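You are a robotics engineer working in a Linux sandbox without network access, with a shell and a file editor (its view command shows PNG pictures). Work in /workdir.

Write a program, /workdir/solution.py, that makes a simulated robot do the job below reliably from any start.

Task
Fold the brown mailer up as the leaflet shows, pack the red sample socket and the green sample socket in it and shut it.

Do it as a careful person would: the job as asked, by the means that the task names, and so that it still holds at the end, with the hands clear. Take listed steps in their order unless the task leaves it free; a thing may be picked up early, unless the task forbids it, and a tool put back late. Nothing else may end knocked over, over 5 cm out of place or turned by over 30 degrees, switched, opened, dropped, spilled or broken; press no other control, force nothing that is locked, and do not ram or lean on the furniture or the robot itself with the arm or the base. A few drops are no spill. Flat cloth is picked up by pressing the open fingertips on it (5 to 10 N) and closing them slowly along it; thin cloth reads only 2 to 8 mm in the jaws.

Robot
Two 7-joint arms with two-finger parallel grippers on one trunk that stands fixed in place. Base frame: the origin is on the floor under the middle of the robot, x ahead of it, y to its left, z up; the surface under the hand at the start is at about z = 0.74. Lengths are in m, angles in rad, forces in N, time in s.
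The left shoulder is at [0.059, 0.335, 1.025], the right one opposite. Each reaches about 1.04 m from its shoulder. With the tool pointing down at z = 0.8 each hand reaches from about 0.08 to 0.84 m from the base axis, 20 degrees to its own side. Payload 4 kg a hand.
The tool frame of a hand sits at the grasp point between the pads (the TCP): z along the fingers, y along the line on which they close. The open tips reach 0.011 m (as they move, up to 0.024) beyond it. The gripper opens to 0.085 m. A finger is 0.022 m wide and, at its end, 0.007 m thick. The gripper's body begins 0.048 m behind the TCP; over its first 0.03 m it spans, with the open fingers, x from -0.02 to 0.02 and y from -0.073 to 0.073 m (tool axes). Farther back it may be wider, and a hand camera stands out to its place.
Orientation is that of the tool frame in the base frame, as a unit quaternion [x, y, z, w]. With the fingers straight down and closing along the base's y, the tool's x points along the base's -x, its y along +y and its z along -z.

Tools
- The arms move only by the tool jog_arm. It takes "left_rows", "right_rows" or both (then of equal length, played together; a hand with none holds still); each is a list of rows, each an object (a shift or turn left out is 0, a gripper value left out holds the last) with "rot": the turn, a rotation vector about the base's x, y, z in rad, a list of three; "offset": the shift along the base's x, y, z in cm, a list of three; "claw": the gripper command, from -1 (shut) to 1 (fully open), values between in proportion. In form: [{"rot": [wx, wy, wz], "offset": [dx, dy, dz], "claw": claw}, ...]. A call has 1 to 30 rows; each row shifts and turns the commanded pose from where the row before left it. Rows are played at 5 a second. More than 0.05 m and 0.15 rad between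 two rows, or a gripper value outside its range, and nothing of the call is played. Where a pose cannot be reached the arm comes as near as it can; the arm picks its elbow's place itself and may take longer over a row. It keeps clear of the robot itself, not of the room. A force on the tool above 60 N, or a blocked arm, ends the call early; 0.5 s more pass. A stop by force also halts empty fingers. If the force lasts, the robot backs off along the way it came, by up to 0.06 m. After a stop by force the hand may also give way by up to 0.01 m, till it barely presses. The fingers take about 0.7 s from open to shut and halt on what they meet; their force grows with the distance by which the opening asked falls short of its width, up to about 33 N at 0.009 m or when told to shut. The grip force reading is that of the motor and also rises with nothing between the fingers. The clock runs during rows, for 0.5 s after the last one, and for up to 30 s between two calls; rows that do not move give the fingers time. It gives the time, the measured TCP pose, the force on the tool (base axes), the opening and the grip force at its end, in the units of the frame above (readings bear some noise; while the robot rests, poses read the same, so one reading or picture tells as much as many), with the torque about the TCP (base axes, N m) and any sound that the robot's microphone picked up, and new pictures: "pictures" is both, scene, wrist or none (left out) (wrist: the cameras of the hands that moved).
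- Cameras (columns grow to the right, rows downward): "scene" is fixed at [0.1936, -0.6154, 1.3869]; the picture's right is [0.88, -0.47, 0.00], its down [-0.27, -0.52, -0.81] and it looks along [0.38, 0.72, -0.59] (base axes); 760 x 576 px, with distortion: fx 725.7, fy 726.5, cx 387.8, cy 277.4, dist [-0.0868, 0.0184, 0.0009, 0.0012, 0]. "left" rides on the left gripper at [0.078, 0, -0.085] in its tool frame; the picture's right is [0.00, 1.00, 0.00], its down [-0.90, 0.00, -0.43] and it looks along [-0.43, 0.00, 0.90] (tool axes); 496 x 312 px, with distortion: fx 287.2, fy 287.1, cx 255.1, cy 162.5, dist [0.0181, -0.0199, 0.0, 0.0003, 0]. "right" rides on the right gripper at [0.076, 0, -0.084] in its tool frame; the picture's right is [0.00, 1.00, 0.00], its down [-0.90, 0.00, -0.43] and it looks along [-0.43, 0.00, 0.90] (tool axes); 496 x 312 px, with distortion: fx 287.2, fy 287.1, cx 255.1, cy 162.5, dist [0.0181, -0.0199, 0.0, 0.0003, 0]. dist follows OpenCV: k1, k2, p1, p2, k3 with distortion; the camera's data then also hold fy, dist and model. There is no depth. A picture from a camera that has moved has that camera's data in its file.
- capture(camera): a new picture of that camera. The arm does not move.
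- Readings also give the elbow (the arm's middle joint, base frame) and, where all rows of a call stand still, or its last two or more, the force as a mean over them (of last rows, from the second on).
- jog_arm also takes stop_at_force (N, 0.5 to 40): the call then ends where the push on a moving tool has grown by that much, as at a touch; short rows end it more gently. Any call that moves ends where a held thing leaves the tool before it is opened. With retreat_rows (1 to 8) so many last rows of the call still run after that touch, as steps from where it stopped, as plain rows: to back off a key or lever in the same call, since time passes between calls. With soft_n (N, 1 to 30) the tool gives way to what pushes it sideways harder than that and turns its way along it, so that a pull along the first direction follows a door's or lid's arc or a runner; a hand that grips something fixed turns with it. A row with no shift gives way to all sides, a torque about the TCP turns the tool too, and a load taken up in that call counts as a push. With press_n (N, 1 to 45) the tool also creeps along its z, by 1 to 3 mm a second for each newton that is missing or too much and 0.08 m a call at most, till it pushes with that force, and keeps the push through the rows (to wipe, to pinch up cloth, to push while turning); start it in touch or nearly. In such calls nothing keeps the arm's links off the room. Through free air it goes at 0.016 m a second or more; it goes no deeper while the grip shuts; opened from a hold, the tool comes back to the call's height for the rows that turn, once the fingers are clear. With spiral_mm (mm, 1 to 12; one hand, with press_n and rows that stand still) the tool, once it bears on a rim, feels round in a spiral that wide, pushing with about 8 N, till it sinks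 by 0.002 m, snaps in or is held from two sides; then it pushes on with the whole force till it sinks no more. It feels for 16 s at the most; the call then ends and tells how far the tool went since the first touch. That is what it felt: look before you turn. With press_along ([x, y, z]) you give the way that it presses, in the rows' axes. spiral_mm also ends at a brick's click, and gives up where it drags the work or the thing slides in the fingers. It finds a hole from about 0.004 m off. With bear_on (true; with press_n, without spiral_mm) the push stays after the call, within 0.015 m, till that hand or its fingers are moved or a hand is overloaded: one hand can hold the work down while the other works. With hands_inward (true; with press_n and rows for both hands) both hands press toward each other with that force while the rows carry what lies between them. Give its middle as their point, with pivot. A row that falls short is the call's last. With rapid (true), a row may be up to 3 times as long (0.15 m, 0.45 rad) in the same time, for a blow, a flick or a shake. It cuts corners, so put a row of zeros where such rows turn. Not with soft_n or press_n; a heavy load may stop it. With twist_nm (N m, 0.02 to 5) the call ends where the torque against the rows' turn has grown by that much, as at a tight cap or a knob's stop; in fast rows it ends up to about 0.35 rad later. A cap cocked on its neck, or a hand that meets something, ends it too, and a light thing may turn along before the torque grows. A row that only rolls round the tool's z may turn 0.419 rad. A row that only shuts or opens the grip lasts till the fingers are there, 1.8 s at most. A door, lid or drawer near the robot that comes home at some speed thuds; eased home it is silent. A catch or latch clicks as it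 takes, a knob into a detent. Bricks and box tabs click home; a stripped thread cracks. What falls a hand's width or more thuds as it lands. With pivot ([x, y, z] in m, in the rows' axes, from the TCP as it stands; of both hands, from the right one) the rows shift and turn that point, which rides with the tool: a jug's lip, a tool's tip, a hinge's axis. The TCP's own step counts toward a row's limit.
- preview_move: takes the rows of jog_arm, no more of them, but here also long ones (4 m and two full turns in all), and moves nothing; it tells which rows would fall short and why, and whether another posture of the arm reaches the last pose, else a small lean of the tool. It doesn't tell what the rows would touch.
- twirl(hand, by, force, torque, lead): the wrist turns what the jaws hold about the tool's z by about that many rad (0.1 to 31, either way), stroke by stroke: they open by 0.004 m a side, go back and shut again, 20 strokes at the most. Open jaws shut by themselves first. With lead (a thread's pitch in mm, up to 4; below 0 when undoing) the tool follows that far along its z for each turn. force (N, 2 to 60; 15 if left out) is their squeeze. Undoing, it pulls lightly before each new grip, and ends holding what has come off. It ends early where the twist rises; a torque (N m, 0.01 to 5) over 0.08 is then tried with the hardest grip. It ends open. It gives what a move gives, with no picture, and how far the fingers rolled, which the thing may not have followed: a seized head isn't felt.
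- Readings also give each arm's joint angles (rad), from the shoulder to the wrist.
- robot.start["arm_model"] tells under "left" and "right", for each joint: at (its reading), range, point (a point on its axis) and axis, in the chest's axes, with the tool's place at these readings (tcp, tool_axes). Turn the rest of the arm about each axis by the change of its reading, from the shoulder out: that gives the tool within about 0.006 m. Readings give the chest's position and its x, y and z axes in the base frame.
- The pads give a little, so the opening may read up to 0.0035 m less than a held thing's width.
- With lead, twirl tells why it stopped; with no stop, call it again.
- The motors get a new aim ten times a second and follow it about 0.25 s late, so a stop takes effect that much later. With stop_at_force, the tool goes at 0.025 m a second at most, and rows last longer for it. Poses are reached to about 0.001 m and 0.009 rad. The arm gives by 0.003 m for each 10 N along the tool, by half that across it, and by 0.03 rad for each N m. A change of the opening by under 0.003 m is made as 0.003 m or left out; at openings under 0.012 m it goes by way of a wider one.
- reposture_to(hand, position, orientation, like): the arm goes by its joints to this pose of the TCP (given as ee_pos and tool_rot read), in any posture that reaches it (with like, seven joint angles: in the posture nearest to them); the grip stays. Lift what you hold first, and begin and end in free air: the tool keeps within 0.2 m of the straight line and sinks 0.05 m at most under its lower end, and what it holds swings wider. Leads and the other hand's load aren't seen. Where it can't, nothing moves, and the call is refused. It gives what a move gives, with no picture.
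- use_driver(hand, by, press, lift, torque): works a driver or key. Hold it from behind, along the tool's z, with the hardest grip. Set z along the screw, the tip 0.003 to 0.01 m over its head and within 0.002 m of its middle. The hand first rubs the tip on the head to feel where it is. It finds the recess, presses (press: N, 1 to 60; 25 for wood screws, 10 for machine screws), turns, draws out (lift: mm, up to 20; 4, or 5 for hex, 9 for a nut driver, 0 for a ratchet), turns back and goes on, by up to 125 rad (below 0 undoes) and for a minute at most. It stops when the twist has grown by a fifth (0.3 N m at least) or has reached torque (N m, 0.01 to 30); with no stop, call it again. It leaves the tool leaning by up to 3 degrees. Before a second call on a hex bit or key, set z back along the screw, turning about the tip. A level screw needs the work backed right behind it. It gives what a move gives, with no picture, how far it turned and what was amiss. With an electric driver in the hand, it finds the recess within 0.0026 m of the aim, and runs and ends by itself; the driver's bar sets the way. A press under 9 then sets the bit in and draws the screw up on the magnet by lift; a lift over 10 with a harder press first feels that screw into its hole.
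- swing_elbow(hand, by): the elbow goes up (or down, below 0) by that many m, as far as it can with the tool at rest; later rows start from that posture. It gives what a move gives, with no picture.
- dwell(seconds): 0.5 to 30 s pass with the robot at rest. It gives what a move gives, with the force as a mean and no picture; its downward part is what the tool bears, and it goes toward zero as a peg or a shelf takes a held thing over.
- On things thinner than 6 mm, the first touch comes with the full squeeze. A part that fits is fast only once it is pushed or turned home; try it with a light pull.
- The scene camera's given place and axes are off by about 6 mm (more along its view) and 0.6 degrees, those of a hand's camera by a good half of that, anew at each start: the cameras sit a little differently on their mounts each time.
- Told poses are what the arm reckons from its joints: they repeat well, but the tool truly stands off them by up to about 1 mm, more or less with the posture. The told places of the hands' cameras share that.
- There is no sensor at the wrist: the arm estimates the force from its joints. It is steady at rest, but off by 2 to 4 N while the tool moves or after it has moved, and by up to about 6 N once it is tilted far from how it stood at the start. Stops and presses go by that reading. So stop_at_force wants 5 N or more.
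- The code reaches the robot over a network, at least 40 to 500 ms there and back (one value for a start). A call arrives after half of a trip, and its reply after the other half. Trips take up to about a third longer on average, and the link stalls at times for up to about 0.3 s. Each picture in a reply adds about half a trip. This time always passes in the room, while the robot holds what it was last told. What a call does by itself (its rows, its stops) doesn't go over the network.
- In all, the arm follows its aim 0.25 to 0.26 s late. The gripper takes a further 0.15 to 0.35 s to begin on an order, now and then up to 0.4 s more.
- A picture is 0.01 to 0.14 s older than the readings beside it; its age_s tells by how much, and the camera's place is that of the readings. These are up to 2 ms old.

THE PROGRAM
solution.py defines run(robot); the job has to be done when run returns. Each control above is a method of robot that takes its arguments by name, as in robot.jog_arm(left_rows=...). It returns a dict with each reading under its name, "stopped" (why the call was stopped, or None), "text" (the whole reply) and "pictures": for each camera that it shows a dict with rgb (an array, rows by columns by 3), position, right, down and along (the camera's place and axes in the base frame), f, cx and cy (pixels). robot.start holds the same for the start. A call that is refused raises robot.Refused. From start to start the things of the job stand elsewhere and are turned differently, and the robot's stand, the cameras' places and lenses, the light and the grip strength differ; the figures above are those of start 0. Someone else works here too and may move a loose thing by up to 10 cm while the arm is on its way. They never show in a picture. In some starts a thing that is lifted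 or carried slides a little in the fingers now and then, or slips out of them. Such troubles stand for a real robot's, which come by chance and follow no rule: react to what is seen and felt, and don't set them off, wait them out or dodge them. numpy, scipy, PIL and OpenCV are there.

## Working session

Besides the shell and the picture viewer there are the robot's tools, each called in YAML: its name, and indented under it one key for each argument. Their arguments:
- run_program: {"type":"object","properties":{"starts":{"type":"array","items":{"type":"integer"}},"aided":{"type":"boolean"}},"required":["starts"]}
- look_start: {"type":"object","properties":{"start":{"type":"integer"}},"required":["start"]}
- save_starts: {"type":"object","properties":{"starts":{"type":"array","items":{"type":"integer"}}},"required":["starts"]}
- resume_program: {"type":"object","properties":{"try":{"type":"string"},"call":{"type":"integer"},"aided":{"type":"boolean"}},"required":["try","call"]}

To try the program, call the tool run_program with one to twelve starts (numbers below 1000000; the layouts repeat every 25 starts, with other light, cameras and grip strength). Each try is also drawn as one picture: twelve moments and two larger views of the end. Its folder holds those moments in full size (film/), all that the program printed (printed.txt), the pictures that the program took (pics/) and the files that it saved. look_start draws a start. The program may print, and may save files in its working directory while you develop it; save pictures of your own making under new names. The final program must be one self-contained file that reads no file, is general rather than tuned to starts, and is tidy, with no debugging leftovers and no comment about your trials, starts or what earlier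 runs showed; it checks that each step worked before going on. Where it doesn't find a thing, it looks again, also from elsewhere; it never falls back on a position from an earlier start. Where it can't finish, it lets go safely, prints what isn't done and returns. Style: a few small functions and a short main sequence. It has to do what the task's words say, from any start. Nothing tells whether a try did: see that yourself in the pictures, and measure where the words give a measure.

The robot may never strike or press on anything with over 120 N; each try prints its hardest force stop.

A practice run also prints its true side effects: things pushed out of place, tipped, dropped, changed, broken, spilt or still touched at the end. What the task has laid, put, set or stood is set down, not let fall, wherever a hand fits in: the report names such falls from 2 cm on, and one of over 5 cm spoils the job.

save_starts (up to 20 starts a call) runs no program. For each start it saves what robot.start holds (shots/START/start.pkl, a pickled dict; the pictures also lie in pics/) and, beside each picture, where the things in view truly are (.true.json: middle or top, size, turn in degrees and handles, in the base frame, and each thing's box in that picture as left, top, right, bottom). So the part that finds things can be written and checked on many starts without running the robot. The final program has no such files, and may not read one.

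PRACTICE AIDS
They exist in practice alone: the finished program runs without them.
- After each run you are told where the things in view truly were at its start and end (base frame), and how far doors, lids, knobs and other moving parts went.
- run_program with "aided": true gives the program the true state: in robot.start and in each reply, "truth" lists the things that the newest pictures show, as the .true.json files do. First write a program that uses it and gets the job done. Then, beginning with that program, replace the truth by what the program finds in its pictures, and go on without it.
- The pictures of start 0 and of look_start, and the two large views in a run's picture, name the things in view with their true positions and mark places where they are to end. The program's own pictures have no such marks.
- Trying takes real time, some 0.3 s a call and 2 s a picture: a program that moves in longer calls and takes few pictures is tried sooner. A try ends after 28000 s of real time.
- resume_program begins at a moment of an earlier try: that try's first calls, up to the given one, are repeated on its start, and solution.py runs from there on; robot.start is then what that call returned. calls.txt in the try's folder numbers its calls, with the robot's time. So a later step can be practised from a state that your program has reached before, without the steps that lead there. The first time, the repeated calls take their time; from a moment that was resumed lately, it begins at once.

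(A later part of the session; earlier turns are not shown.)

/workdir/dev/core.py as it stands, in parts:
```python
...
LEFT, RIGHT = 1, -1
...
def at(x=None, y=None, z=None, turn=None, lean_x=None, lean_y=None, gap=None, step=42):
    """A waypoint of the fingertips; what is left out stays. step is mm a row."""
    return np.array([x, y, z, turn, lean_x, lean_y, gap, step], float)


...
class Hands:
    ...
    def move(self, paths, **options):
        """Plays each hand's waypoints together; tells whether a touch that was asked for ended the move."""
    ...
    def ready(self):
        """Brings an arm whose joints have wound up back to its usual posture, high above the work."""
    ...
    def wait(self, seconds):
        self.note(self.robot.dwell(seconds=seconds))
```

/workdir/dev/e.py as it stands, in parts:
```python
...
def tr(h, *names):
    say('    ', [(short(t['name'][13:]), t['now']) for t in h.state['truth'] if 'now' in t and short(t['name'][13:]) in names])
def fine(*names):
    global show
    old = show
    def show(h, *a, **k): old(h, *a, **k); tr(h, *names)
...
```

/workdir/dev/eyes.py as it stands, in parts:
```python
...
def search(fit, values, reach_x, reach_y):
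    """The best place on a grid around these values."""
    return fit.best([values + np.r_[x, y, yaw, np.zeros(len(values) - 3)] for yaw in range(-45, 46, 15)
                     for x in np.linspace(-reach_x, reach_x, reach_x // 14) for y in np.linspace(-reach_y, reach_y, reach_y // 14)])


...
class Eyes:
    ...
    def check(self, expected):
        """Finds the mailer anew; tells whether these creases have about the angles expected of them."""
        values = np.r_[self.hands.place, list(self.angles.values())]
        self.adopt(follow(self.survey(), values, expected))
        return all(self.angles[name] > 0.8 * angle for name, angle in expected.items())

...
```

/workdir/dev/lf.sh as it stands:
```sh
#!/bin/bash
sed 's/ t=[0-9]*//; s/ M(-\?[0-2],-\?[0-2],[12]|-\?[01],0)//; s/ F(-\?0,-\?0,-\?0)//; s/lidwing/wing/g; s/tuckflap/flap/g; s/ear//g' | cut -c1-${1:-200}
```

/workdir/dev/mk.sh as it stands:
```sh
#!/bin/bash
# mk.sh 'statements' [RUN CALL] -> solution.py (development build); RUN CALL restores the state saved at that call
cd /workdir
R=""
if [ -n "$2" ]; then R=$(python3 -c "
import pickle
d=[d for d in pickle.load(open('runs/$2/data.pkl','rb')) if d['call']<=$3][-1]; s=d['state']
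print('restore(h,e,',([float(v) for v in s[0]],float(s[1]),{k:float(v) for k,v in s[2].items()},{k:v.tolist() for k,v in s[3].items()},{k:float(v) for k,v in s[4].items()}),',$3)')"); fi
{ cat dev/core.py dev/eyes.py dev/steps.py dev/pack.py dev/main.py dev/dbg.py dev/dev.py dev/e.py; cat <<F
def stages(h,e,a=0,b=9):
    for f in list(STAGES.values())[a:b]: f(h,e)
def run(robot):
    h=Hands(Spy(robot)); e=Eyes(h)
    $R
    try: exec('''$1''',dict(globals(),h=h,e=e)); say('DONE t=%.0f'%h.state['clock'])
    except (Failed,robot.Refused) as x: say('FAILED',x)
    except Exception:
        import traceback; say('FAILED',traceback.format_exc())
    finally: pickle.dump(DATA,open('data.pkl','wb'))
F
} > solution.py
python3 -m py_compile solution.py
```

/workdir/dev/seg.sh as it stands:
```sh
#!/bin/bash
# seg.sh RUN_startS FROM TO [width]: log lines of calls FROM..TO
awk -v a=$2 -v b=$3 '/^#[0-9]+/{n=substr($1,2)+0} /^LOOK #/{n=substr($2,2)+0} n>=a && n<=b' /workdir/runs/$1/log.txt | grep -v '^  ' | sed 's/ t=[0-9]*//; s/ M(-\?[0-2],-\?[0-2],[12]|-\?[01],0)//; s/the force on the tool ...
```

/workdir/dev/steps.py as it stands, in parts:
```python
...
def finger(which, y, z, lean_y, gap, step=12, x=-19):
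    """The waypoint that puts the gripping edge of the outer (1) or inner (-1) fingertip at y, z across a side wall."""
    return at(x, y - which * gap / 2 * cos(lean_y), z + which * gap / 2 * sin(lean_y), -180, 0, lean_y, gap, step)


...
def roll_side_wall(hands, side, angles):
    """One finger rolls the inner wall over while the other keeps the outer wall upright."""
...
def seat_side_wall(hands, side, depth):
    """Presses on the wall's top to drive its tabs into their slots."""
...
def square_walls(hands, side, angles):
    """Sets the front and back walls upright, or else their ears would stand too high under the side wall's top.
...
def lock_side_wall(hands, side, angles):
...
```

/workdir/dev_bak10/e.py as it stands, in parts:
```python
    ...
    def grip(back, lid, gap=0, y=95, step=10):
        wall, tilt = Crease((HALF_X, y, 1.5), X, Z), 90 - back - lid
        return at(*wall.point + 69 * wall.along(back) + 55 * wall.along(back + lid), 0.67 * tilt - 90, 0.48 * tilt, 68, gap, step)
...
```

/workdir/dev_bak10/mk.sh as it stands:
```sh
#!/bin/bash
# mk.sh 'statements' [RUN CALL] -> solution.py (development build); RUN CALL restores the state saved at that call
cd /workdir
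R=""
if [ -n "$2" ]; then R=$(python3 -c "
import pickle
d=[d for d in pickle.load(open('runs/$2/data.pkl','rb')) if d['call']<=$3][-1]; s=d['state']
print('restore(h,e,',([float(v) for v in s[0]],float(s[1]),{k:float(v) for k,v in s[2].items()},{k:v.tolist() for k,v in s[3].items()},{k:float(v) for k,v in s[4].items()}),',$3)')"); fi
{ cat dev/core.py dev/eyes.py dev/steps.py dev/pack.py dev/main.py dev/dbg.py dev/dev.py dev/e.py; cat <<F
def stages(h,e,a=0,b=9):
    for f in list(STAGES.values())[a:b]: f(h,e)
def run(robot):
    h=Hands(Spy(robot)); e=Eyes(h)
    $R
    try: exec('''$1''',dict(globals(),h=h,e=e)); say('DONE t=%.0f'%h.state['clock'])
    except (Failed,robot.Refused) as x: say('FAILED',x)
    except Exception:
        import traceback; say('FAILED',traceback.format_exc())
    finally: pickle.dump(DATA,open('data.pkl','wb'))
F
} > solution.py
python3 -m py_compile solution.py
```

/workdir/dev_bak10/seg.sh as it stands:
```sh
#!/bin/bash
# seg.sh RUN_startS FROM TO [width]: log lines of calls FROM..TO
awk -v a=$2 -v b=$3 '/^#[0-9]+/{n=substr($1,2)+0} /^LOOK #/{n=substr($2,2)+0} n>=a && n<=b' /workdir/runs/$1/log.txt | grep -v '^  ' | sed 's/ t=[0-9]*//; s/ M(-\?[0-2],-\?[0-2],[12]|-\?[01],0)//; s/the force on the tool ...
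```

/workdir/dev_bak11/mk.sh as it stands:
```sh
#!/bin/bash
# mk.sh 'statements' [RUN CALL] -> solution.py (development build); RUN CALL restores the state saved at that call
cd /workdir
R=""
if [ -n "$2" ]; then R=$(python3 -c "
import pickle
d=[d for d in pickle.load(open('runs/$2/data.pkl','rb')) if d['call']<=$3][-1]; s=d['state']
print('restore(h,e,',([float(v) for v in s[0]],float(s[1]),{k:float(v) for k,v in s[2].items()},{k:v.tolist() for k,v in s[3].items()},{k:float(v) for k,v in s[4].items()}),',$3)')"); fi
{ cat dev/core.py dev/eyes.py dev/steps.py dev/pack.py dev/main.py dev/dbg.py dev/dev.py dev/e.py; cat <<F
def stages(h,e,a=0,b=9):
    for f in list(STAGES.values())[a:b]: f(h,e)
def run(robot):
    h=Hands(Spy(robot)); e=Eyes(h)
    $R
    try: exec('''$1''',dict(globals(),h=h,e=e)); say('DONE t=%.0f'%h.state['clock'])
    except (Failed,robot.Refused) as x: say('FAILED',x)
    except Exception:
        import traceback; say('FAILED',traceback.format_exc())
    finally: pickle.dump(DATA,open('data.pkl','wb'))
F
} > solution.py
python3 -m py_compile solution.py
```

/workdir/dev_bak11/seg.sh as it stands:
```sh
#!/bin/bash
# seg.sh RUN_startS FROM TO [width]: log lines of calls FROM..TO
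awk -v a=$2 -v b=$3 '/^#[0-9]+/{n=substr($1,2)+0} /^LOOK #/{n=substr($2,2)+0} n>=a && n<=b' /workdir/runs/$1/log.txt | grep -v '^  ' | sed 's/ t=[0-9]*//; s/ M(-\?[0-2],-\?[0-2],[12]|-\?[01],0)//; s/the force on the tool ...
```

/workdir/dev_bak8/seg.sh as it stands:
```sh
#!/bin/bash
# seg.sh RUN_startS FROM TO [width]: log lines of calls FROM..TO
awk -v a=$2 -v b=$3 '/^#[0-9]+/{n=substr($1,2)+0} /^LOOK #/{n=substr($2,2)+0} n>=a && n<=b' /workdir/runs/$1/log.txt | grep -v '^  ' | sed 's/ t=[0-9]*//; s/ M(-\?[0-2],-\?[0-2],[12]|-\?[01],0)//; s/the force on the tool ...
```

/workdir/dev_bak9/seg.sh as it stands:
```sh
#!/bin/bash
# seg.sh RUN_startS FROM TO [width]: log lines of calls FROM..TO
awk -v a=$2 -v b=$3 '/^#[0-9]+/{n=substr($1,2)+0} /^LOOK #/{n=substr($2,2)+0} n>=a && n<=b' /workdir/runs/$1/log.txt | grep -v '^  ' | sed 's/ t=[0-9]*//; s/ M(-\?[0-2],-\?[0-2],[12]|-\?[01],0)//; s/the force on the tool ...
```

```bash
cd /workdir; dev/seg.sh 056_start216 78 93 170;  dev/seg.sh 056_start216 174 256 190
```

```text
#78 e_back_w r(251,11,231) F(-0,0,-0) j-42,91,124 e125 
#79  l(-1,196,124) F(-0,1,1) j-68,57,127 e130 
#80  l(-1,195,3) F(-4,2,20) j-56,41,121 e125 
#81 down l(-1,195,3) F(-6,3,29) j-56,41,121 e125 
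#83 e_back_w r(18,6,46) F(1,-1,7) j-43,46,100 e130 back=138 Lbe=-4 Rbe=-4 
#84 e_back_w r(14,6,39) F(10,3,18) j-42,43,98 e130 back=143 Lbe=-11 Rbe=-11 
#85 wait back=149 front=75 Lbe=-30 lid=4 Rbe=-30 
#86 e_back_w r(130,198,239) F(-0,-0,0) j-53,73,129 e136 Lbe=-13 
#87 e_back_w l(-1,195,120) F(0,0,-0) j-67,56,127 e131 lid=10 
#88  l(-9,149,249) F(2,-0,1) j-76,67,125 e134 r(-10,150,249) F(0,0,1) j-67,56,133 e141 Rbe=-13 
#91  l(-10,150,249) F(1,1,0) j-29,63,-19 e141 r(-10,150,250) F(-1,-1,0) j-26,57,-19 e144 
LOOK #93 crease_back R (459,-36,-8) e(0,-0,0.5) mis0.004 back=86/? Lbe=-6/-13 [75,86,15]
LOOK #174 raise L (465,-39,-10) e(0,-1,0.3) mis0.004 Louter=40/? Linner=1/8 [83,81,10]
#175  r(-11,151,340) F(-2,0,-2) j-111,84,94 e131 Louter=39 
NOTE reposture [-12, 28, -41, 89, -1, 64, -24] [-45, 55, -105, 106, 47, 73, 90]
#178 e_walls r(64,59,137) F(-1,-1,0) j-43,30,119 e132 l(-89,51,58) F(0,0,1) j-67,64,96 e126 
#179 grip0 r(64,57,134) F(-1,-1,1) j-43,30,119 e132 o2.7 
#180 e_walls l(-66,52,59) F(-3,1,1) j-67,66,100 e126 r(60,54,135) F(0,1,-0) j-41,33,116 e132 o3.2 back=85 front=92 lid=3 
#181 e_walls r(75,56,132) F(2,1,2) j-31,52,99 e130 o3.2 M(-3,1,2|-1,1) lid=-14 Rwing=-1 
#182 e_walls r(60,54,135) F(-0,-2,3) j-39,35,116 e132 o3.2 back=88 lid=-1 
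#183 e_walls l(-78,52,131) F(1,1,0) j-73,72,103 e130 front=86 
#184 side_wal l(-19,120,90) F(3,1,1) j-85,50,133 e112 Lbe=89 Linner=12 Louter=87 Lwalltop=4 
#185 side_wal l(-19,72,59) F(1,-0,1) j-77,47,121 e117 M(-3,1,1|1,0) Linner=20 Louter=90 Lwalltop=70 
#186 wait M(-3,1,1|1,0) 
#187 _side_wa l(-19,80,17) F(-0,-1,2) j-63,64,106 e122 M(-3,2,1|1,0) Linner=57 Lwalltop=98 
#188 _side_wa l(-19,93,20) F(-1,1,2) j-63,64,107 e123 o10.7 M(-2,3,2|-0,0) Linner=109 Lwalltop=69 
#189 grip28 l(-19,92,19) F(-1,-1,1) j-63,64,107 e123 
#190 _side_wa l(-19,92,110) F(0,1,-0) j-70,73,112 e127 M(-3,2,2|1,0) 
#191 side_wal l(-15,89,110) F(-0,2,0) j-70,74,113 e127 M(-3,2,2|1,0) 
#192 grip0 l(-15,89,110) F(-0,2,0) j-70,74,113 e127 M(-3,2,2|1,0) 
#193 side_wal l(-15,89,73) F(-4,3,26) j-67,69,111 e125 M(-3,2,1|1,0) 
#194 wait 
#195 side_wal l(-15,89,119) F(1,1,0) j-71,74,113 e127 M(-3,2,2|1,0) 
#196 grip30 r(60,55,135) F(-2,-2,1) j-39,35,115 e132 M(-3,2,1|-0,0) 
#197 side_wal r(63,171,215) F(-1,-2,-1) j-38,56,114 e137 M(-3,2,1|-0,0) 
#198  l(-10,150,250) F(2,-0,0) j-86,73,118 e130 r(-10,150,250) F(0,1,0) j-51,55,145 e143 M(-3,2,1|-0,0) 
#201  l(-10,149,250) F(2,-0,0) j-39,64,-23 e140 r(-10,150,250) F(-1,-1,0) j-17,57,-19 e144 M(-3,2,1|-0,0) 
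LOOK #203 lock L (464,-36,-9) e(1,0,0.6) mis0.005 Lwalltop=91/70 Linner=88/109 [86,83,6]
#205 e_walls r(63,58,137) F(-1,-1,0) j-42,32,116 e132 l(-87,53,58) F(1,1,1) j-66,63,97 e127 
#206 grip0 r(63,56,136) F(-1,-2,1) j-42,32,116 e132 o2.7 M(3,-1,1|0,0) lid=2 
#207 e_walls l(-64,53,58) F(-1,-0,0) j-66,65,100 e126 r(61,56,135) F(-0,-1,1) j-42,32,115 e132 o2.7 M(3,-1,2|-1,0) front=90 Lbe=85 Linner=65 Louter=52 Lwalltop=50 lid=-1 
#208 e_walls r(75,55,133) F(-0,-1,1) j-33,51,98 e130 o3.2 M(-2,2,2|-1,1) front=92 lid=-14 
#209 e_walls r(59,54,135) F(0,0,3) j-41,34,114 e132 o3.2 M(-1,2,2|-1,1) lid=-2 
#210 e_walls l(-76,53,130) F(1,0,0) j-72,72,103 e130 front=86 
#211 side_wal l(-19,73,58) F(2,0,-0) j-76,45,121 e117 Lbe=89 Louter=86 
#212 wait 
#213 _side_wa l(-19,80,17) F(-1,2,1) j-62,63,106 e123 Linner=86 Louter=89 Lwalltop=71 
#214 _side_wa l(-19,91,20) F(-0,-1,-1) j-62,62,107 e123 o9.2 M(-3,1,2|0,1) Linner=110 
#215 grip28 l(-19,91,20) F(-0,-0,-0) j-62,62,107 e123 M(-3,1,2|0,1) 
#216 _side_wa l(-19,92,111) F(-0,1,0) j-69,72,112 e128 M(-3,1,2|0,0) 
#217 side_wal l(-14,89,109) F(-1,1,0) j-69,72,113 e127 M(-3,1,2|0,0) 
#218 grip0 l(-15,89,109) F(-1,1,0) j-69,72,113 e127 M(-3,1,2|0,0) 
#219 side_wal l(-16,88,73) F(-4,4,22) j-66,68,111 e126 M(-3,1,1|0,0) 
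#220 wait M(-3,1,1|0,0) 
#221 side_wal l(-16,89,120) F(0,1,-0) j-70,74,113 e128 M(-3,1,2|0,0) 
#222 grip30 r(59,54,134) F(-1,-1,0) j-41,33,114 e132 M(-3,1,1|0,0) 
#223 side_wal r(64,171,215) F(-1,-0,-1) j-39,55,113 e137 M(-3,1,1|0,0) 
#224  l(-10,150,250) F(2,-0,-1) j-85,72,119 e130 r(-10,149,250) F(-1,0,-0) j-52,55,144 e143 M(-3,1,1|0,0) 
#227  l(-10,150,250) F(1,-0,0) j-38,63,-23 e140 r(-10,150,250) F(-2,2,1) j-18,57,-18 e144 M(-3,1,1|0,0) 
LOOK #229 lock L (461,-34,-9) e(0,-0,0.2) mis0.005 Lwalltop=91/70 Linner=88/109 [86,85,3]
#231 e_walls r(60,59,138) F(-1,-0,1) j-44,31,115 e132 l(-88,52,57) F(0,1,0) j-65,62,96 e128 
#232 grip0 r(60,56,136) F(-1,-1,1) j-44,31,115 e132 o2.7 lid=1 
#233 e_walls l(-66,52,58) F(-1,-0,-1) j-64,63,100 e127 r(61,54,136) F(0,0,-0) j-44,31,114 e132 o2.7 front=89 
#234 e_walls r(75,56,133) F(1,-1,2) j-34,52,96 e129 o3.2 M(-2,2,3|-0,2) lid=-15 
#235 e_walls r(59,54,135) F(1,1,6) j-43,32,112 e132 o3.2 M(-2,3,4|-0,2) back=90 lid=-0 
#236 e_walls l(-78,52,130) F(0,0,-1) j-71,71,103 e130 M(-2,3,3|-0,1) 
#237 side_wal l(-18,72,58) F(2,1,0) j-76,44,120 e118 M(-2,3,2|-0,0) back=88 
#238 wait M(-2,3,2|-0,0) 
#239 _side_wa l(-18,81,18) F(0,1,4) j-61,61,106 e124 M(-3,3,1|-0,0) front=86 Linner=85 
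#240 _side_wa l(-19,92,20) F(-0,1,0) j-61,62,107 e124 o9.2 M(-3,2,2|-0,1) Linner=109 
#241 grip28 l(-19,92,21) F(0,0,0) j-61,62,107 e124 M(-3,2,2|-0,1) Linner=106 Lwalltop=73 
#242 _side_wa l(-18,92,110) F(0,0,-1) j-68,71,112 e128 M(-3,3,2|-0,1) 
#243 side_wal l(-16,88,109) F(1,1,-0) j-68,71,112 e128 M(-3,3,2|-0,0) 
#244 grip0 l(-16,89,109) F(2,1,0) j-68,72,112 e128 M(-3,3,2|-0,0) 
#245 side_wal l(-14,88,71) F(-2,2,19) j-65,67,110 e126 M(-3,3,1|-0,0) Linner=94 Lwalltop=86 heard: click, click
#246 wait M(-3,3,1|-0,0) 
#247 side_wal l(-15,89,120) F(-0,1,0) j-69,73,113 e128 M(-3,3,2|-0,0) 
#248 grip30 r(58,54,136) F(-1,-1,-1) j-43,33,112 e132 M(-3,3,1|-0,0) 
#249 side_wal r(63,171,215) F(-0,-1,1) j-42,55,111 e136 M(-3,3,1|-0,0) front=88 
#250  l(-10,150,250) F(2,0,0) j-85,72,119 e131 r(-10,150,250) F(0,0,1) j-56,55,142 e143 M(-3,3,1|-0,0) 
#253  l(-10,150,250) F(1,0,-0) j-37,63,-22 e140 r(-9,150,248) F(-2,-1,0) j-20,57,-19 e144 M(-3,3,1|-0,0) 
LOOK #255 lock L (460,-31,-8) e(1,-0,0.6) [88,87,1]
```

```bash
cd /workdir; for d in runs/056_*; do echo "$(basename $d) $(grep -E '^LOOK.*(front|crease|ears R|raise L|lock)' $d/log.txt | grep -oE '\[[-0-9,]+\]' | tr '\n' ' ')"; done; for d in runs/056_*; do echo "$(basename $d) $(grep -oE 'front=1[0-9][0-9]' $d/log.txt | tail -1) $(grep -oE 'back=1[0-9][0-9]' $d/log.txt | sort | tail -1) $(grep -E '^#[0-9]+ front_wa .*\(-?[0-9]+,[0-9]+,3[0-9]\)' $d/log.txt | tail -1| cut -d' ' -f4-5)"; done
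```

```text
056_start200 [86,0,-0] [78,87,9] [84,81,9] [83,82,6] [88,88,-1] [89,89,-1] 
056_start203 [87,1,-1] [75,87,13] [85,81,1] [83,82,0] [88,86,3] [90,89,0] 
056_start206 [86,0,-0] [78,87,10] [84,82,6] [83,82,6] [88,87,1] [89,88,0] 
056_start208 [86,-0,0] [79,86,10] [84,81,7] [83,81,6] [88,87,2] [90,87,2] 
056_start209 [86,0,-0] [82,86,5] [83,82,2] [82,82,2] [88,89,-1] [89,89,-1] 
056_start211 [86,-0,0] [78,87,10] [84,82,8] [83,82,8] [88,90,0] [89,90,-2] 
056_start212 [86,0,0] [79,86,10] [84,81,7] [83,82,6] [88,87,2] [90,88,-0] 
056_start214 [86,1,-1] [77,87,9] [83,81,7] [82,82,5] [88,88,-0] [89,89,-0] 
056_start215 [86,1,-1] [76,87,15] [83,80,3] [83,82,-1] [89,88,1] [90,88,1] 
056_start216 [-0,0,-0] [85,1,-1] [75,86,15] [83,80,11] [83,81,10] [86,83,6] [86,85,3] [88,87,1] [89,88,1] 
056_start217 [86,0,-0] [76,87,12] [84,82,9] [83,82,9] [88,87,1] [90,88,1] 
056_start218 [86,0,-1] [74,86,12] [84,80,10] [82,81,8] [88,87,2] [90,87,2] 
056_start200 front=146 back=148 r(-7,22,37) F(-13,2,8)
056_start203 front=149 back=150 r(-8,22,38) F(-11,3,9)
056_start206 front=147 back=149 r(-8,23,37) F(-11,2,7)
056_start208 front=148 back=148 r(-5,22,38) F(-9,3,9)
056_start209 front=147 back=148 r(-7,22,39) F(-8,4,10)
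056_start211 front=148 back=148 r(-7,22,37) F(-11,-1,9)
056_start212 front=146 back=148 r(-7,22,38) F(-9,3,7)
056_start214 front=147 back=149 r(-9,22,39) F(-10,3,8)
056_start215 front=147 back=149 r(-7,22,38) F(-9,2,10)
056_start216 front=147 back=149 l(-6,22,37) F(-12,2,10)
056_start217 front=148 back=149 l(-6,23,38) F(-12,4,9)
056_start218 front=148 back=151 r(-7,22,38) F(-12,1,8)
```

```bash
cd /workdir; cat >> dev/e.py <<'E'
def exp6(h, e, side=LEFT):
    fine('back','front','lid','Lwalltop','Linner','Louter','Lfe','Lbe')
    upright = ["front", "back"] + [(name, side) for name in ("outer", "top", "inner", "front ear", "back ear")]
    h.heard = ""; h.ready(); lock_side_wall(h, side, e.angles); e.check(dict.fromkeys(upright, 88))
E
dev/mk.sh 'exp6(h,e)' 056_start216 174; cat dev/fl.sh; python3 -c "
import cv2
im=cv2.imread('runs/056_start208/film/00_0s.png'); print(im.shape)
cv2.imwrite('v/a.png',cv2.resize(im[0:330,330:760],None,fx=2.4,fy=2.4,interpolation=cv2.INTER_CUBIC))"
```

```text
#!/bin/bash
# fl.sh RUN_startS [width]: log with the fine traces folded in
cat /workdir/runs/$1/log.txt | sed 's/ j-\?[0-9]*,[0-9]*,-\?[0-9]*//g' | awk '/^     \[/{gsub(/[\x27()\[\] ]/,""); printf "   {%s}", $0; next}{printf "\n%s", $0}' | cut -c1-${2:-200}
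(400, 640, 3)
```

resume_program:
  try: "056_start216"
  call: 174
  aided: true

```text
start 216: the program ran to its end; ended at 508 s after 29 calls; force stops 0; side effects: none; picture: runs/057_start216/film.png
truly, at the start (base frame, m): brown mailer middle [0.449, -0.037, 0.741], turned -94.0 degrees; red sample socket middle [0.595, 0.258, 0.768], turned 153.0 degrees; brown mailer inside top [0.453, -0.038, 0.743], turned -94.0 degrees; green sample socket middle [0.601, -0.26, 0.768], turned 128.0 degrees; socket lid middle [0.597, -0.263, 0.794], turned to -0.0 degrees (shut 0.0, open 115.0); socket lid middle [0.593, 0.255, 0.794], turned to -0.0 degrees (shut 0.0, open 115.0); brown mailer left inner wall middle [0.463, 0.165, 0.741], turned to 0.0 degrees (shut 90.0, open 0.0); brown mailer right wall top middle [0.438, -0.203, 0.741], turned to 0.0 degrees (shut 90.0, open 0.0); brown mailer left wall top middle [0.461, 0.128, 0.741], turned to 0.0 degrees (shut 90.0, open 0.0); brown mailer right back ear middle [0.529, -0.157, 0.741], turned to 0.0 degrees (shut 90.0, open 0.0); brown mailer right inner wall middle [0.436, -0.24, 0.741], turned to 0.0 degrees (shut 90.0, open 0.0); brown mailer right outer wall middle [0.441, -0.165, 0.741], turned to -0.0 degrees (shut 90.0, open 0.0); brown mailer left outer wall middle [0.458, 0.09, 0.741], turned to -0.0 degrees (shut 90.0, open 0.0); brown mailer left back ear middle [0.544, 0.07, 0.741], turned to 0.0 degrees (shut 90.0, open 0.0); caged glass middle [0.563, -0.395, 0.794], turned 0.0 degrees; brown mailer right lid wing middle [0.617, -0.156, 0.741], turned to 0.0 degrees (shut 90.0, open 0.0)
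truly, at the end (base frame, m): brown mailer middle [0.463, -0.035, 0.741], turned -99.0 degrees; red sample socket middle [0.595, 0.258, 0.768], turned 153.0 degrees; brown mailer inside top [0.467, -0.036, 0.743], turned -99.0 degrees; green sample socket middle [0.601, -0.26, 0.768], turned 128.0 degrees; brown mailer left lid wing middle [0.54, 0.061, 0.862], turned to -0.0 degrees (shut 90.0, open 0.0); brown mailer right lid wing middle [0.505, -0.151, 0.862], turned to -0.2 degrees (shut 90.0, open 0.0); brown mailer tuck flap middle [0.527, -0.046, 0.946], turned to 0.9 degrees (shut 90.0, open 0.0); brown mailer right inner wall middle [0.434, -0.21, 0.812], turned to 8.2 degrees (shut 90.0, open 0.0); brown mailer left wall top middle [0.478, 0.054, 0.812], turned to 69.6 degrees (shut 90.0, open 0.0); brown mailer lid middle [0.523, -0.045, 0.863], turned to -0.4 degrees (shut 90.0, open 0.0); brown mailer right wall top middle [0.438, -0.185, 0.785], turned to 1.3 degrees (shut 90.0, open 0.0); brown mailer left inner wall middle [0.477, 0.05, 0.779], turned to 108.9 degrees (shut 90.0, open 0.0); brown mailer left outer wall middle [0.478, 0.057, 0.776], turned to 89.8 degrees (shut 90.0, open 0.0); brown mailer left front ear middle [0.446, 0.059, 0.776], turned to 89.5 degrees (shut 90.0, open 0.0); brown mailer right front ear middle [0.416, -0.121, 0.776], turned to 84.3 degrees (shut 90.0, open 0.0); brown mailer left back ear middle [0.509, 0.048, 0.776], turned to 89.5 degrees (shut 90.0, open 0.0)
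truly, parts that move: socket lid turns from 0 (shut) to 115 (open) degrees: -0 at the start, -0 to -0 on the way, -0 at the end; socket lid turns from 0 (shut) to 115 (open) degrees: -0 at the start, -0 to -0 on the way, -0 at the end; brown mailer left inner wall turns from 90 (shut) to 0 (open) degrees: 0 at the start, 0 to 109.3 on the way, 108.9 at the end; brown mailer right wall top turns from 90 (shut) to 0 (open) degrees: 0 at the start, -0.1 to 13.7 on the way, 1.3 at the end; brown mailer left wall top turns from 90 (shut) to 0 (open) degrees: 0 at the start, -0.7 to 98.6 on the way, 69.6 at the end; brown mailer right back ear turns from 90 (shut) to 0 (open) degrees: 0 at the start, -30.3 to 146.2 on the way, 84.8 at the end; brown mailer right inner wall turns from 90 (shut) to 0 (open) degrees: 0 at the start, 0 to 23.9 on the way, 8.2 at the end; brown mailer right outer wall turns from 90 (shut) to 0 (open) degrees: -0 at the start, -0.1 to 38.5 on the way, 36.9 at the end
```

View /workdir/v/a.png

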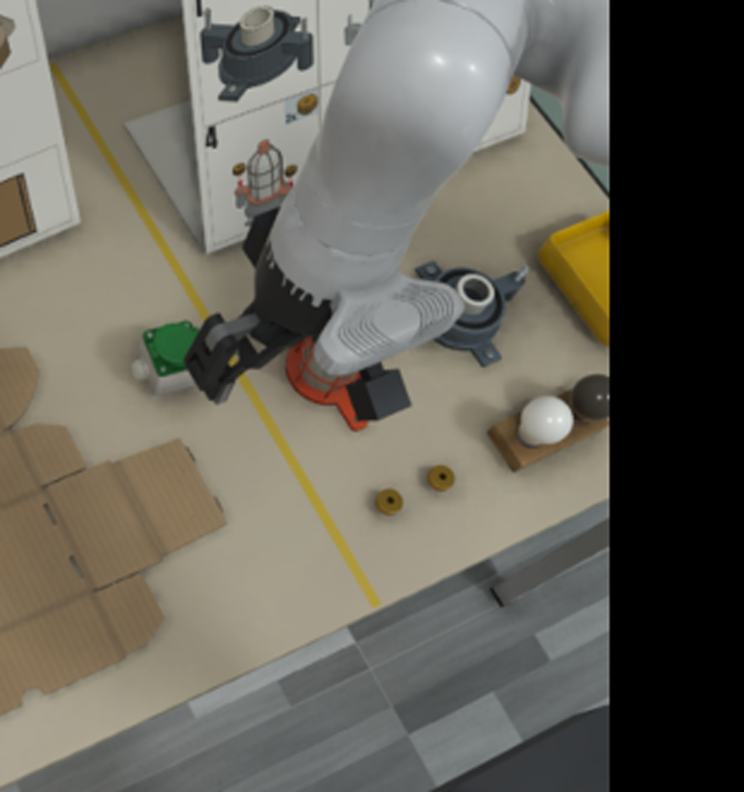

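```bash
cd /workdir; dev/fl.sh 057_start216 330 | sed 's/ t=[0-9]*//; s/ e1[0-9][0-9]//g; s/) [A-Za-z]*=.*{/) {/' | cut -c1-210; ls start0/pics; python3 -c "
import cv2
im=cv2.imread('runs/056_start208/pics/000_scene.png'); print(im.shape)
cv2.imwrite('v/a.png',cv2.resize(im[0:300,250:560],None,fx=3,fy=3,interpolation=cv2.INTER_CUBIC))"
```

```text
#175  r(-11,150,340) F(-2,-0,-2) M(-1,1,1|-0,0) {Linner,8.5,Lwalltop,1.3,lid,8.2,Lfe,88.6,Lbe,85.3,Louter,38.9,front,82.4}
NOTE reposture [-12, 28, -41, 89, -1, 64, -24] [-45, 55, -105, 106, 47, 73, 90]
#178 e_walls r(63,59,137) F(-0,-1,1) l(-89,51,58) F(1,0,1) M(-1,1,1|-0,0) {front,82.4,lid,8.2,Lfe,88.6,Louter,38.9,back,81.4,Lwalltop,1.3,Lbe,85.3}
#179 grip0 r(63,56,134) F(-0,-1,1) o2.7 M(1,-0,1|-0,0)    {front,82.4,lid,8.9,Lfe,88.6,Louter,38.8,back,81.7,Lwalltop,1.3,Lbe,85.3}
#180 e_walls l(-66,52,58) F(-2,0,0) r(61,55,136) F(1,-1,-0) o3.2 M(0,1,2|-0,0) {front,90.2,Lfe,88.6,lid,2.6,Louter,38.7,Lbe,85.3,Lwalltop,1.3,back,86.1,Linner,8.5}
#181 e_walls r(75,55,133) F(1,-0,3) o3.2 M(-3,1,3|-0,1) {front,92.6,Lfe,88.6,lid,-14.5,Louter,38.7,Lbe,85.3,Lwalltop,1.3,back,87.4,Linner,8.5}
#182 e_walls r(59,53,135) F(1,-3,3) o2.7 M(-2,3,3|-0,1) {front,92.5,Lfe,88.6,lid,-1.2,Louter,38.7,Lbe,85.3,Lwalltop,1.3,back,89.1}
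#183 e_walls l(-77,52,130) F(-0,0,1) M(-2,2,2|1,0) {lid,-0.7,front,85.9,Lfe,88.6,back,87.5}
#184 side_wal l(-19,120,92) F(3,1,-1) M(-3,2,2|1,0) {Linner,11.7,Lwalltop,4.7,Louter,87.0,lid,-0.5,Lfe,89.1,Lbe,89.1,back,87.4}
#185 side_wal l(-20,72,60) F(1,-1,2) M(-3,2,1|1,0) {Lwalltop,68.6,Linner,20.4,Lfe,89.5,Louter,89.6,Lbe,89.5,lid,-0.5,front,85.9,back,87.4}
#186 wait M(-3,2,1|1,0)    {Lwalltop,68.8,Linner,20.4,Lfe,89.4,Louter,89.6,Lbe,89.5,lid,-0.5,front,85.9,back,87.4}
#187 _side_wa l(-19,81,17) F(0,-1,2) M(-3,2,1|1,0) {Linner,56.3,Lfe,89.6,Louter,90.0,Lwalltop,98.6,Lbe,89.6,lid,-0.5,front,85.9,back,87.2}
#188 _side_wa l(-19,93,21) F(-1,-0,2) o10.5 M(-2,3,1|-0,0) {Linner,109.3,Lfe,89.5,Louter,89.9,Lwalltop,69.4,Lbe,89.5,lid,-0.5,front,85.9,back,87.3}
#189 grip28 l(-20,92,21) F(-0,-0,0) M(-3,3,2|1,0)    {Linner,109.3,Lfe,89.5,Louter,89.9,Lwalltop,69.4,Lbe,89.5,lid,-0.5,front,85.9,back,87.2}
#190 _side_wa l(-19,92,111) F(-0,-0,0) M(-3,3,2|1,0)    {Lwalltop,69.4,lid,-0.4,Linner,109.2,Lfe,89.5,Louter,89.9,Lbe,89.5,back,87.2,front,85.9}
#191 side_wal l(-15,89,109) F(-0,-0,1) M(-3,3,2|1,0)    {Lwalltop,69.4,lid,-0.4,Linner,109.2,Louter,89.9,Lfe,89.5,Lbe,89.5,back,87.2,front,85.9}
#192 grip0 l(-15,89,109) F(-0,-0,1) M(-3,3,2|1,0)    {Lwalltop,69.4,lid,-0.4,Linner,109.1,Louter,89.9,Lfe,89.5,Lbe,89.5,back,87.2,front,85.9}
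#193 side_wal l(-15,88,72) F(-4,2,20) M(-3,3,1|1,0) {Lwalltop,69.5,Linner,109.0,Louter,89.9,Lfe,89.5,Lbe,89.5,lid,-0.3,front,85.9,back,87.1}
#194 wait M(-3,3,1|1,0)    {Lwalltop,69.5,Linner,109.0,Louter,89.9,Lfe,89.5,Lbe,89.5,lid,-0.3,front,85.9,back,87.1}
#195 side_wal l(-15,88,121) F(-0,2,0) M(-3,3,2|1,0)    {Lwalltop,69.6,lid,-0.4,Linner,108.9,Louter,89.8,Lfe,89.5,Lbe,89.5,back,87.1}
#196 grip30 r(59,54,135) F(-1,-1,0) M(-3,3,1|1,0)    {Lwalltop,69.6,lid,-0.4,Linner,108.9,Louter,89.8,Lfe,89.5,Lbe,89.5,back,87.1}
#197 side_wal r(65,171,215) F(-1,-2,1) M(-3,3,1|1,0)    {Lwalltop,69.6,Linner,108.9,Louter,89.8,Lfe,89.5,lid,-0.4,Lbe,89.5,front,85.9,back,87.1}
#198  l(-10,150,250) F(2,-1,0) r(-10,149,250) F(1,-0,1) M(-3,3,1|1,0)    {Lwalltop,69.6,lid,-0.4,Linner,108.9,Louter,89.8,Lfe,89.5,Lbe,89.5}
#201  l(-11,150,249) F(1,-0,-0) r(-11,150,250) F(-1,1,1) M(-3,3,1|1,0)    {Lwalltop,69.6,lid,-0.4,Linner,108.9,Louter,89.8,Lfe,89.5,Lbe,89.5}
LOOK #203 lock L (464,-35,-9) e(1,-0,-0.4) mis0.005 Lwalltop=92/70 Linner=88/109 [86,85,4]
  truth Lbe=90 Lfe=90 Linner=109 Louter=90 Lwalltop=70 Rfe=84 Rinner=8
DONE
000_left.json
000_left.png
000_right.json
000_right.png
000_scene.json
000_scene.png
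(576, 760, 3)
```

View /workdir/v/a.png

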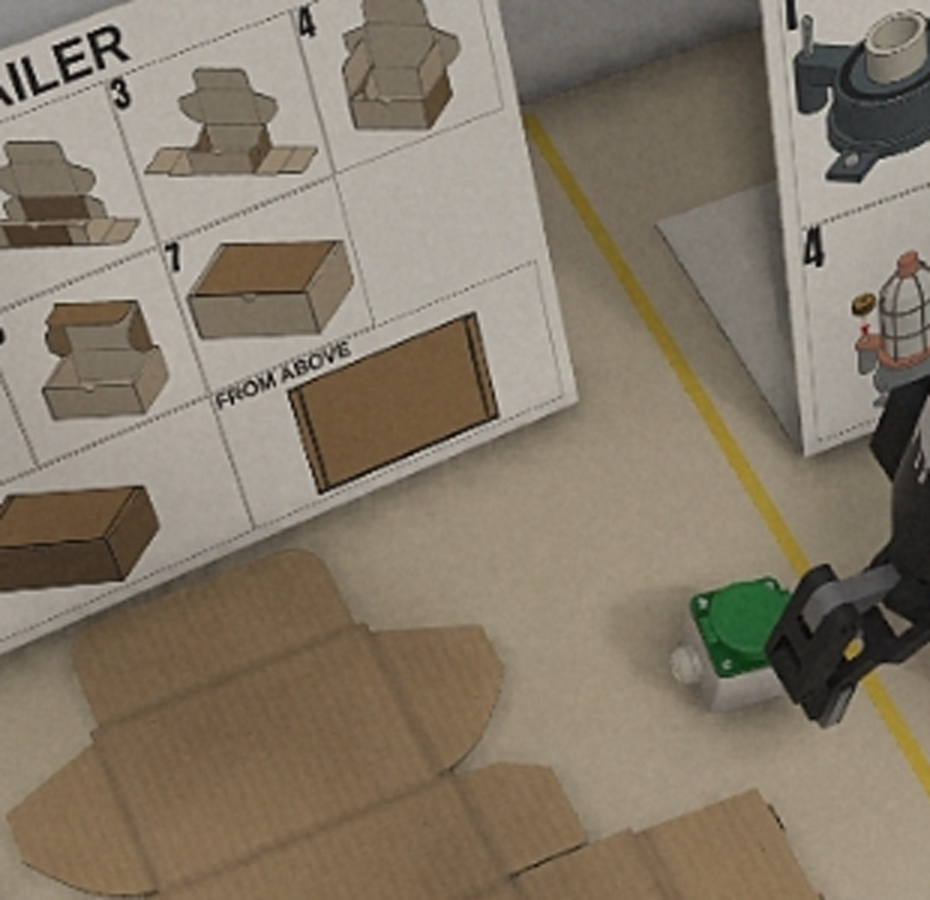

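```bash
cd /workdir; for d in runs/056_*; do echo "== $(basename $d)"; grep -E -A1 "^#[0-9]+ _side_wa [lr]\(-?[0-9]+,9[0-9],[12][0-9]\)" $d/log.txt | grep -v '^--' | sed 's/ t=[0-9]*//; s/ j-\?[0-9]*,[0-9]*,-\?[0-9]* e[0-9]*//; s/^#[0-9]* //; s/_side_wa //; s/grip28 .*F([-0-9,]*)/ => /' | paste - - | cut -c1-170; done
```

```text
== 056_start200
== 056_start203
== 056_start206
== 056_start208
== 056_start209
== 056_start211
== 056_start212
== 056_start214
== 056_start215
== 056_start216
== 056_start217
== 056_start218
```

```bash
cd /workdir; cat > dev/locks.py <<'E'
import sys,glob,re
for d in sorted(glob.glob(f'/workdir/runs/{sys.argv[1]}_*')):
    L=open(d+'/log.txt').read().split('\n'); st={}
    for i,l in enumerate(L):
        if not l.startswith('#'): continue
        for k,v in re.findall(r' (\w+)=(-?\d+)',l): st[k]=v
        if re.match(r'#\d+ grip2[89] ',l) and '_side_wa' in L[i-1]:
            s='L' if ' l(' in l else 'R'; p=L[i-1]
            o=re.search(r' o([\d.]+)',p); m=re.search(r'M\(.*?\)',p); f=re.search(r'F\(.*?\)',p)
            print(d[-3:],s,'o',o and o[1],m and m[0],f[0],'closed',prev.get(s+'walltop'),prev.get(s+'inner'),'-> ',st.get(s+'walltop'),st.get(s+'inner'),'walls',st.get('front'),st.get('back'),'click' if any('click' in x for x in L[i-2:i+8]) else 'NO', 'early' if any('click' in x for x in L[i-2:i+2]) else '')
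        prev=dict(st)
E
python3 dev/locks.py 056
```

```text
200 L o 9.2 M(1,2,1|0,0) F(2,-3,4) closed 70 110 ->  76 103 walls 86 89 click 
200 R o 9.2 M(4,-2,1|-0,0) F(-1,3,3) closed 70 110 ->  77 102 walls 86 89 click 
203 L o 9.2 M(0,2,2|-0,0) F(1,1,0) closed 71 109 ->  77 102 walls 87 87 click 
203 R o 9.2 M(1,-2,2|-0,0) F(1,0,1) closed 71 109 ->  76 103 walls 89 90 click 
206 L o 9.2 M(-4,4,1|-0,0) F(2,3,3) closed 71 109 ->  77 103 walls 86 88 click 
206 R o 9.2 M(2,-1,2|-0,0) F(1,-1,1) closed 71 109 ->  77 103 walls 89 88 click 
208 L o 10.4 M(-3,2,2|0,0) F(0,-1,1) closed 69 110 ->  76 104 walls 86 87 click 
208 R o 9.1 M(2,-3,1|0,0) F(2,1,3) closed 70 110 ->  77 102 walls 89 87 click 
209 L o 9.2 M(0,1,1|1,0) F(-0,-2,3) closed 70 110 ->  76 103 walls 86 89 click 
209 R o 9.2 M(3,-1,2|0,0) F(1,-2,2) closed 72 108 ->  76 103 walls 86 89 click 
211 L o 9.2 M(2,3,1|-0,0) F(0,-1,5) closed 71 109 ->  74 105 walls 87 91 click 
211 R o 9.2 M(5,-1,2|-0,0) F(-0,-4,-1) closed 71 110 ->  77 102 walls 87 91 click 
212 L o 9.2 M(-3,4,1|0,0) F(-0,2,5) closed 71 109 ->  76 103 walls 86 88 click 
212 R o 10.8 M(-1,-4,2|-1,0) F(1,4,1) closed 69 109 ->  78 101 walls 88 88 click 
214 L o 9.3 M(-3,1,2|0,0) F(0,-3,-2) closed 71 110 ->  74 105 walls 84 88 click 
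214 R o 9.3 M(3,-3,2|-0,0) F(-0,-1,0) closed 70 110 ->  78 101 walls 87 88 click 
215 L o 9.1 M(2,1,1|0,0) F(1,-0,2) closed 77 104 ->  77 102 walls 86 86 click 
215 R o 9.1 M(2,-2,2|0,0) F(1,1,0) closed 71 110 ->  78 101 walls 88 89 click 
216 L o 10.7 M(-2,3,2|-0,0) F(-1,1,2) closed 69 109 ->  69 109 walls 86 88 NO 
216 L o 9.2 M(-3,1,2|0,1) F(-0,-1,-1) closed 71 110 ->  71 110 walls 86 88 NO 
216 L o 9.2 M(-3,2,2|-0,1) F(-0,1,0) closed 71 109 ->  73 106 walls 86 88 click 
216 R o 9.2 M(2,-2,2|0,0) F(-0,1,0) closed 71 109 ->  77 102 walls 88 88 click 
217 L o 9.2 M(-2,3,1|-0,0) F(1,0,2) closed 72 108 ->  77 102 walls 86 88 click 
217 R o 9.2 M(4,-1,2|-0,0) F(1,-2,-0) closed 69 111 ->  76 103 walls 89 88 click 
218 L o 9.1 M(-1,1,2|0,0) F(-2,-3,1) closed 70 110 ->  75 104 walls 86 87 click 
218 R o 9.1 M(3,-2,2|-0,0) F(-1,1,1) closed 70 110 ->  76 103 walls 89 87 click 
```

```bash
cd /workdir; cat >> dev/e.py <<'E'
def exp7(h, e, side=LEFT):
    fine('Lwalltop','Linner','Louter','front','back')
    angles = e.angles
    square_walls(h, side, angles); roll_side_wall(h, side, angles)
    h.move({side: [finger(1, *row, 8) for row in ((97, 44, 30, 58), (97, 40, 28, 44), (97, 35, 19, 37), (97, 24, 7, 34), (97, 17, 0, 33))]})
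    for row in ((96, 18, 0, 26), (96, 20, 0, 19), (95, 21, 0, 13), (93, 20, 0, 3)):
        h.move({side: [finger(1, *row, 8), at(), at()]})
    h.wait(2)
    h.grip(side, 28)
    for k in range(2):
        h.move({side: [at(x=(-19, 19)[k], z=12, step=5)]})
        h.grip(side, 0); h.wait(1); h.grip(side, 28)
    h.move({side: [at(z=45, step=10), at(z=110)]})
    seat_side_wall(h, side, 62)
E
dev/mk.sh 'h.ready(); exp7(h,e)' 056_start216 174; cat > dev/fl.sh <<'E'
#!/bin/bash
# fl.sh RUN_startS [width]: log with the fine traces folded in
cat /workdir/runs/$1/log.txt | sed 's/ j-\?[0-9]*,[0-9]*,-\?[0-9]* e[0-9]*//g; s/ t=[0-9]*//; s/ [A-Za-z]*=-\?[0-9]*//g' | awk '/^     \[/{gsub(/[\x27()\[\] ]/,""); printf "   {%s}", $0; next}{printf "\n%s", $0}' | cut -c1-${2:-200}
E
sed -i "s/for t in h.state\['truth'\] if 'now' in t and short/for t in sorted(h.state['truth'], key=lambda t: t['name']) if 'now' in t and short/" dev/e.py; dev/mk.sh 'h.ready(); exp7(h,e)' 056_start216 174
```

```text
(no output)
```

resume_program:
  try: "056_start216"
  call: 174
  aided: true

```text
start 216: the program ran to its end; ended at 512 s after 33 calls; force stops 0; side effects: sample box lid is still touched; sample box right dust is still touched; picture: runs/058_start216/film.png
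truly, at the start (base frame, m): brown mailer middle [0.449, -0.037, 0.741], turned -94.0 degrees; red sample socket middle [0.595, 0.258, 0.768], turned 153.0 degrees; brown mailer inside top [0.453, -0.038, 0.743], turned -94.0 degrees; green sample socket middle [0.601, -0.26, 0.768], turned 128.0 degrees; socket lid middle [0.597, -0.263, 0.794], turned to -0.0 degrees (shut 0.0, open 115.0); socket lid middle [0.593, 0.255, 0.794], turned to -0.0 degrees (shut 0.0, open 115.0); brown mailer left inner wall middle [0.463, 0.165, 0.741], turned to 0.0 degrees (shut 90.0, open 0.0); brown mailer right wall top middle [0.438, -0.203, 0.741], turned to 0.0 degrees (shut 90.0, open 0.0); brown mailer left wall top middle [0.461, 0.128, 0.741], turned to 0.0 degrees (shut 90.0, open 0.0); brown mailer right back ear middle [0.529, -0.157, 0.741], turned to 0.0 degrees (shut 90.0, open 0.0); brown mailer right inner wall middle [0.436, -0.24, 0.741], turned to 0.0 degrees (shut 90.0, open 0.0); brown mailer right outer wall middle [0.441, -0.165, 0.741], turned to -0.0 degrees (shut 90.0, open 0.0); brown mailer left outer wall middle [0.458, 0.09, 0.741], turned to -0.0 degrees (shut 90.0, open 0.0); brown mailer left back ear middle [0.544, 0.07, 0.741], turned to 0.0 degrees (shut 90.0, open 0.0); caged glass middle [0.563, -0.395, 0.794], turned 0.0 degrees; brown mailer right lid wing middle [0.617, -0.156, 0.741], turned to 0.0 degrees (shut 90.0, open 0.0)
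truly, at the end (base frame, m): brown mailer middle [0.463, -0.035, 0.742], turned -100.0 degrees; red sample socket middle [0.595, 0.258, 0.768], turned 153.0 degrees; brown mailer inside top [0.467, -0.035, 0.744], turned -100.0 degrees; green sample socket middle [0.601, -0.26, 0.768], turned 128.0 degrees; brown mailer right lid wing middle [0.504, -0.151, 0.862], turned to -0.7 degrees (shut 90.0, open 0.0); brown mailer left wall top middle [0.478, 0.054, 0.811], turned to 92.6 degrees (shut 90.0, open 0.0); brown mailer left lid wing middle [0.54, 0.061, 0.863], turned to -0.0 degrees (shut 90.0, open 0.0); brown mailer lid middle [0.522, -0.045, 0.863], turned to -0.3 degrees (shut 90.0, open 0.0); brown mailer tuck flap middle [0.527, -0.046, 0.946], turned to -1.1 degrees (shut 90.0, open 0.0); brown mailer left inner wall middle [0.477, 0.05, 0.777], turned to 86.8 degrees (shut 90.0, open 0.0); brown mailer left outer wall middle [0.478, 0.057, 0.777], turned to 89.6 degrees (shut 90.0, open 0.0); brown mailer left front ear middle [0.447, 0.059, 0.776], turned to 89.5 degrees (shut 90.0, open 0.0); brown mailer left back ear middle [0.509, 0.049, 0.776], turned to 89.5 degrees (shut 90.0, open 0.0); brown mailer right back ear middle [0.479, -0.131, 0.776], turned to 84.7 degrees (shut 90.0, open 0.0); brown mailer back wall middle [0.518, -0.044, 0.777], turned to 87.4 degrees (shut 90.0, open 0.0); brown mailer right inner wall middle [0.434, -0.21, 0.812], turned to 8.2 degrees (shut 90.0, open 0.0)
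truly, parts that move: socket lid turns from 0 (shut) to 115 (open) degrees: -0 at the start, -0 to -0 on the way, -0 at the end; socket lid turns from 0 (shut) to 115 (open) degrees: -0 at the start, -0 to -0 on the way, -0 at the end; brown mailer left inner wall turns from 90 (shut) to 0 (open) degrees: 0 at the start, 0 to 109.2 on the way, 86.8 at the end; brown mailer right wall top turns from 90 (shut) to 0 (open) degrees: 0 at the start, 0 to 1.3 on the way, 1.3 at the end; brown mailer left wall top turns from 90 (shut) to 0 (open) degrees: 0 at the start, 0 to 98.7 on the way, 92.6 at the end; brown mailer right back ear turns from 90 (shut) to 0 (open) degrees: 0 at the start, 0 to 84.9 on the way, 84.7 at the end; brown mailer right inner wall turns from 90 (shut) to 0 (open) degrees: 0 at the start, 0 to 8.3 on the way, 8.2 at the end; brown mailer right outer wall turns from 90 (shut) to 0 (open) degrees: -0 at the start, -0 to 38.4 on the way, 37.6 at the end
```

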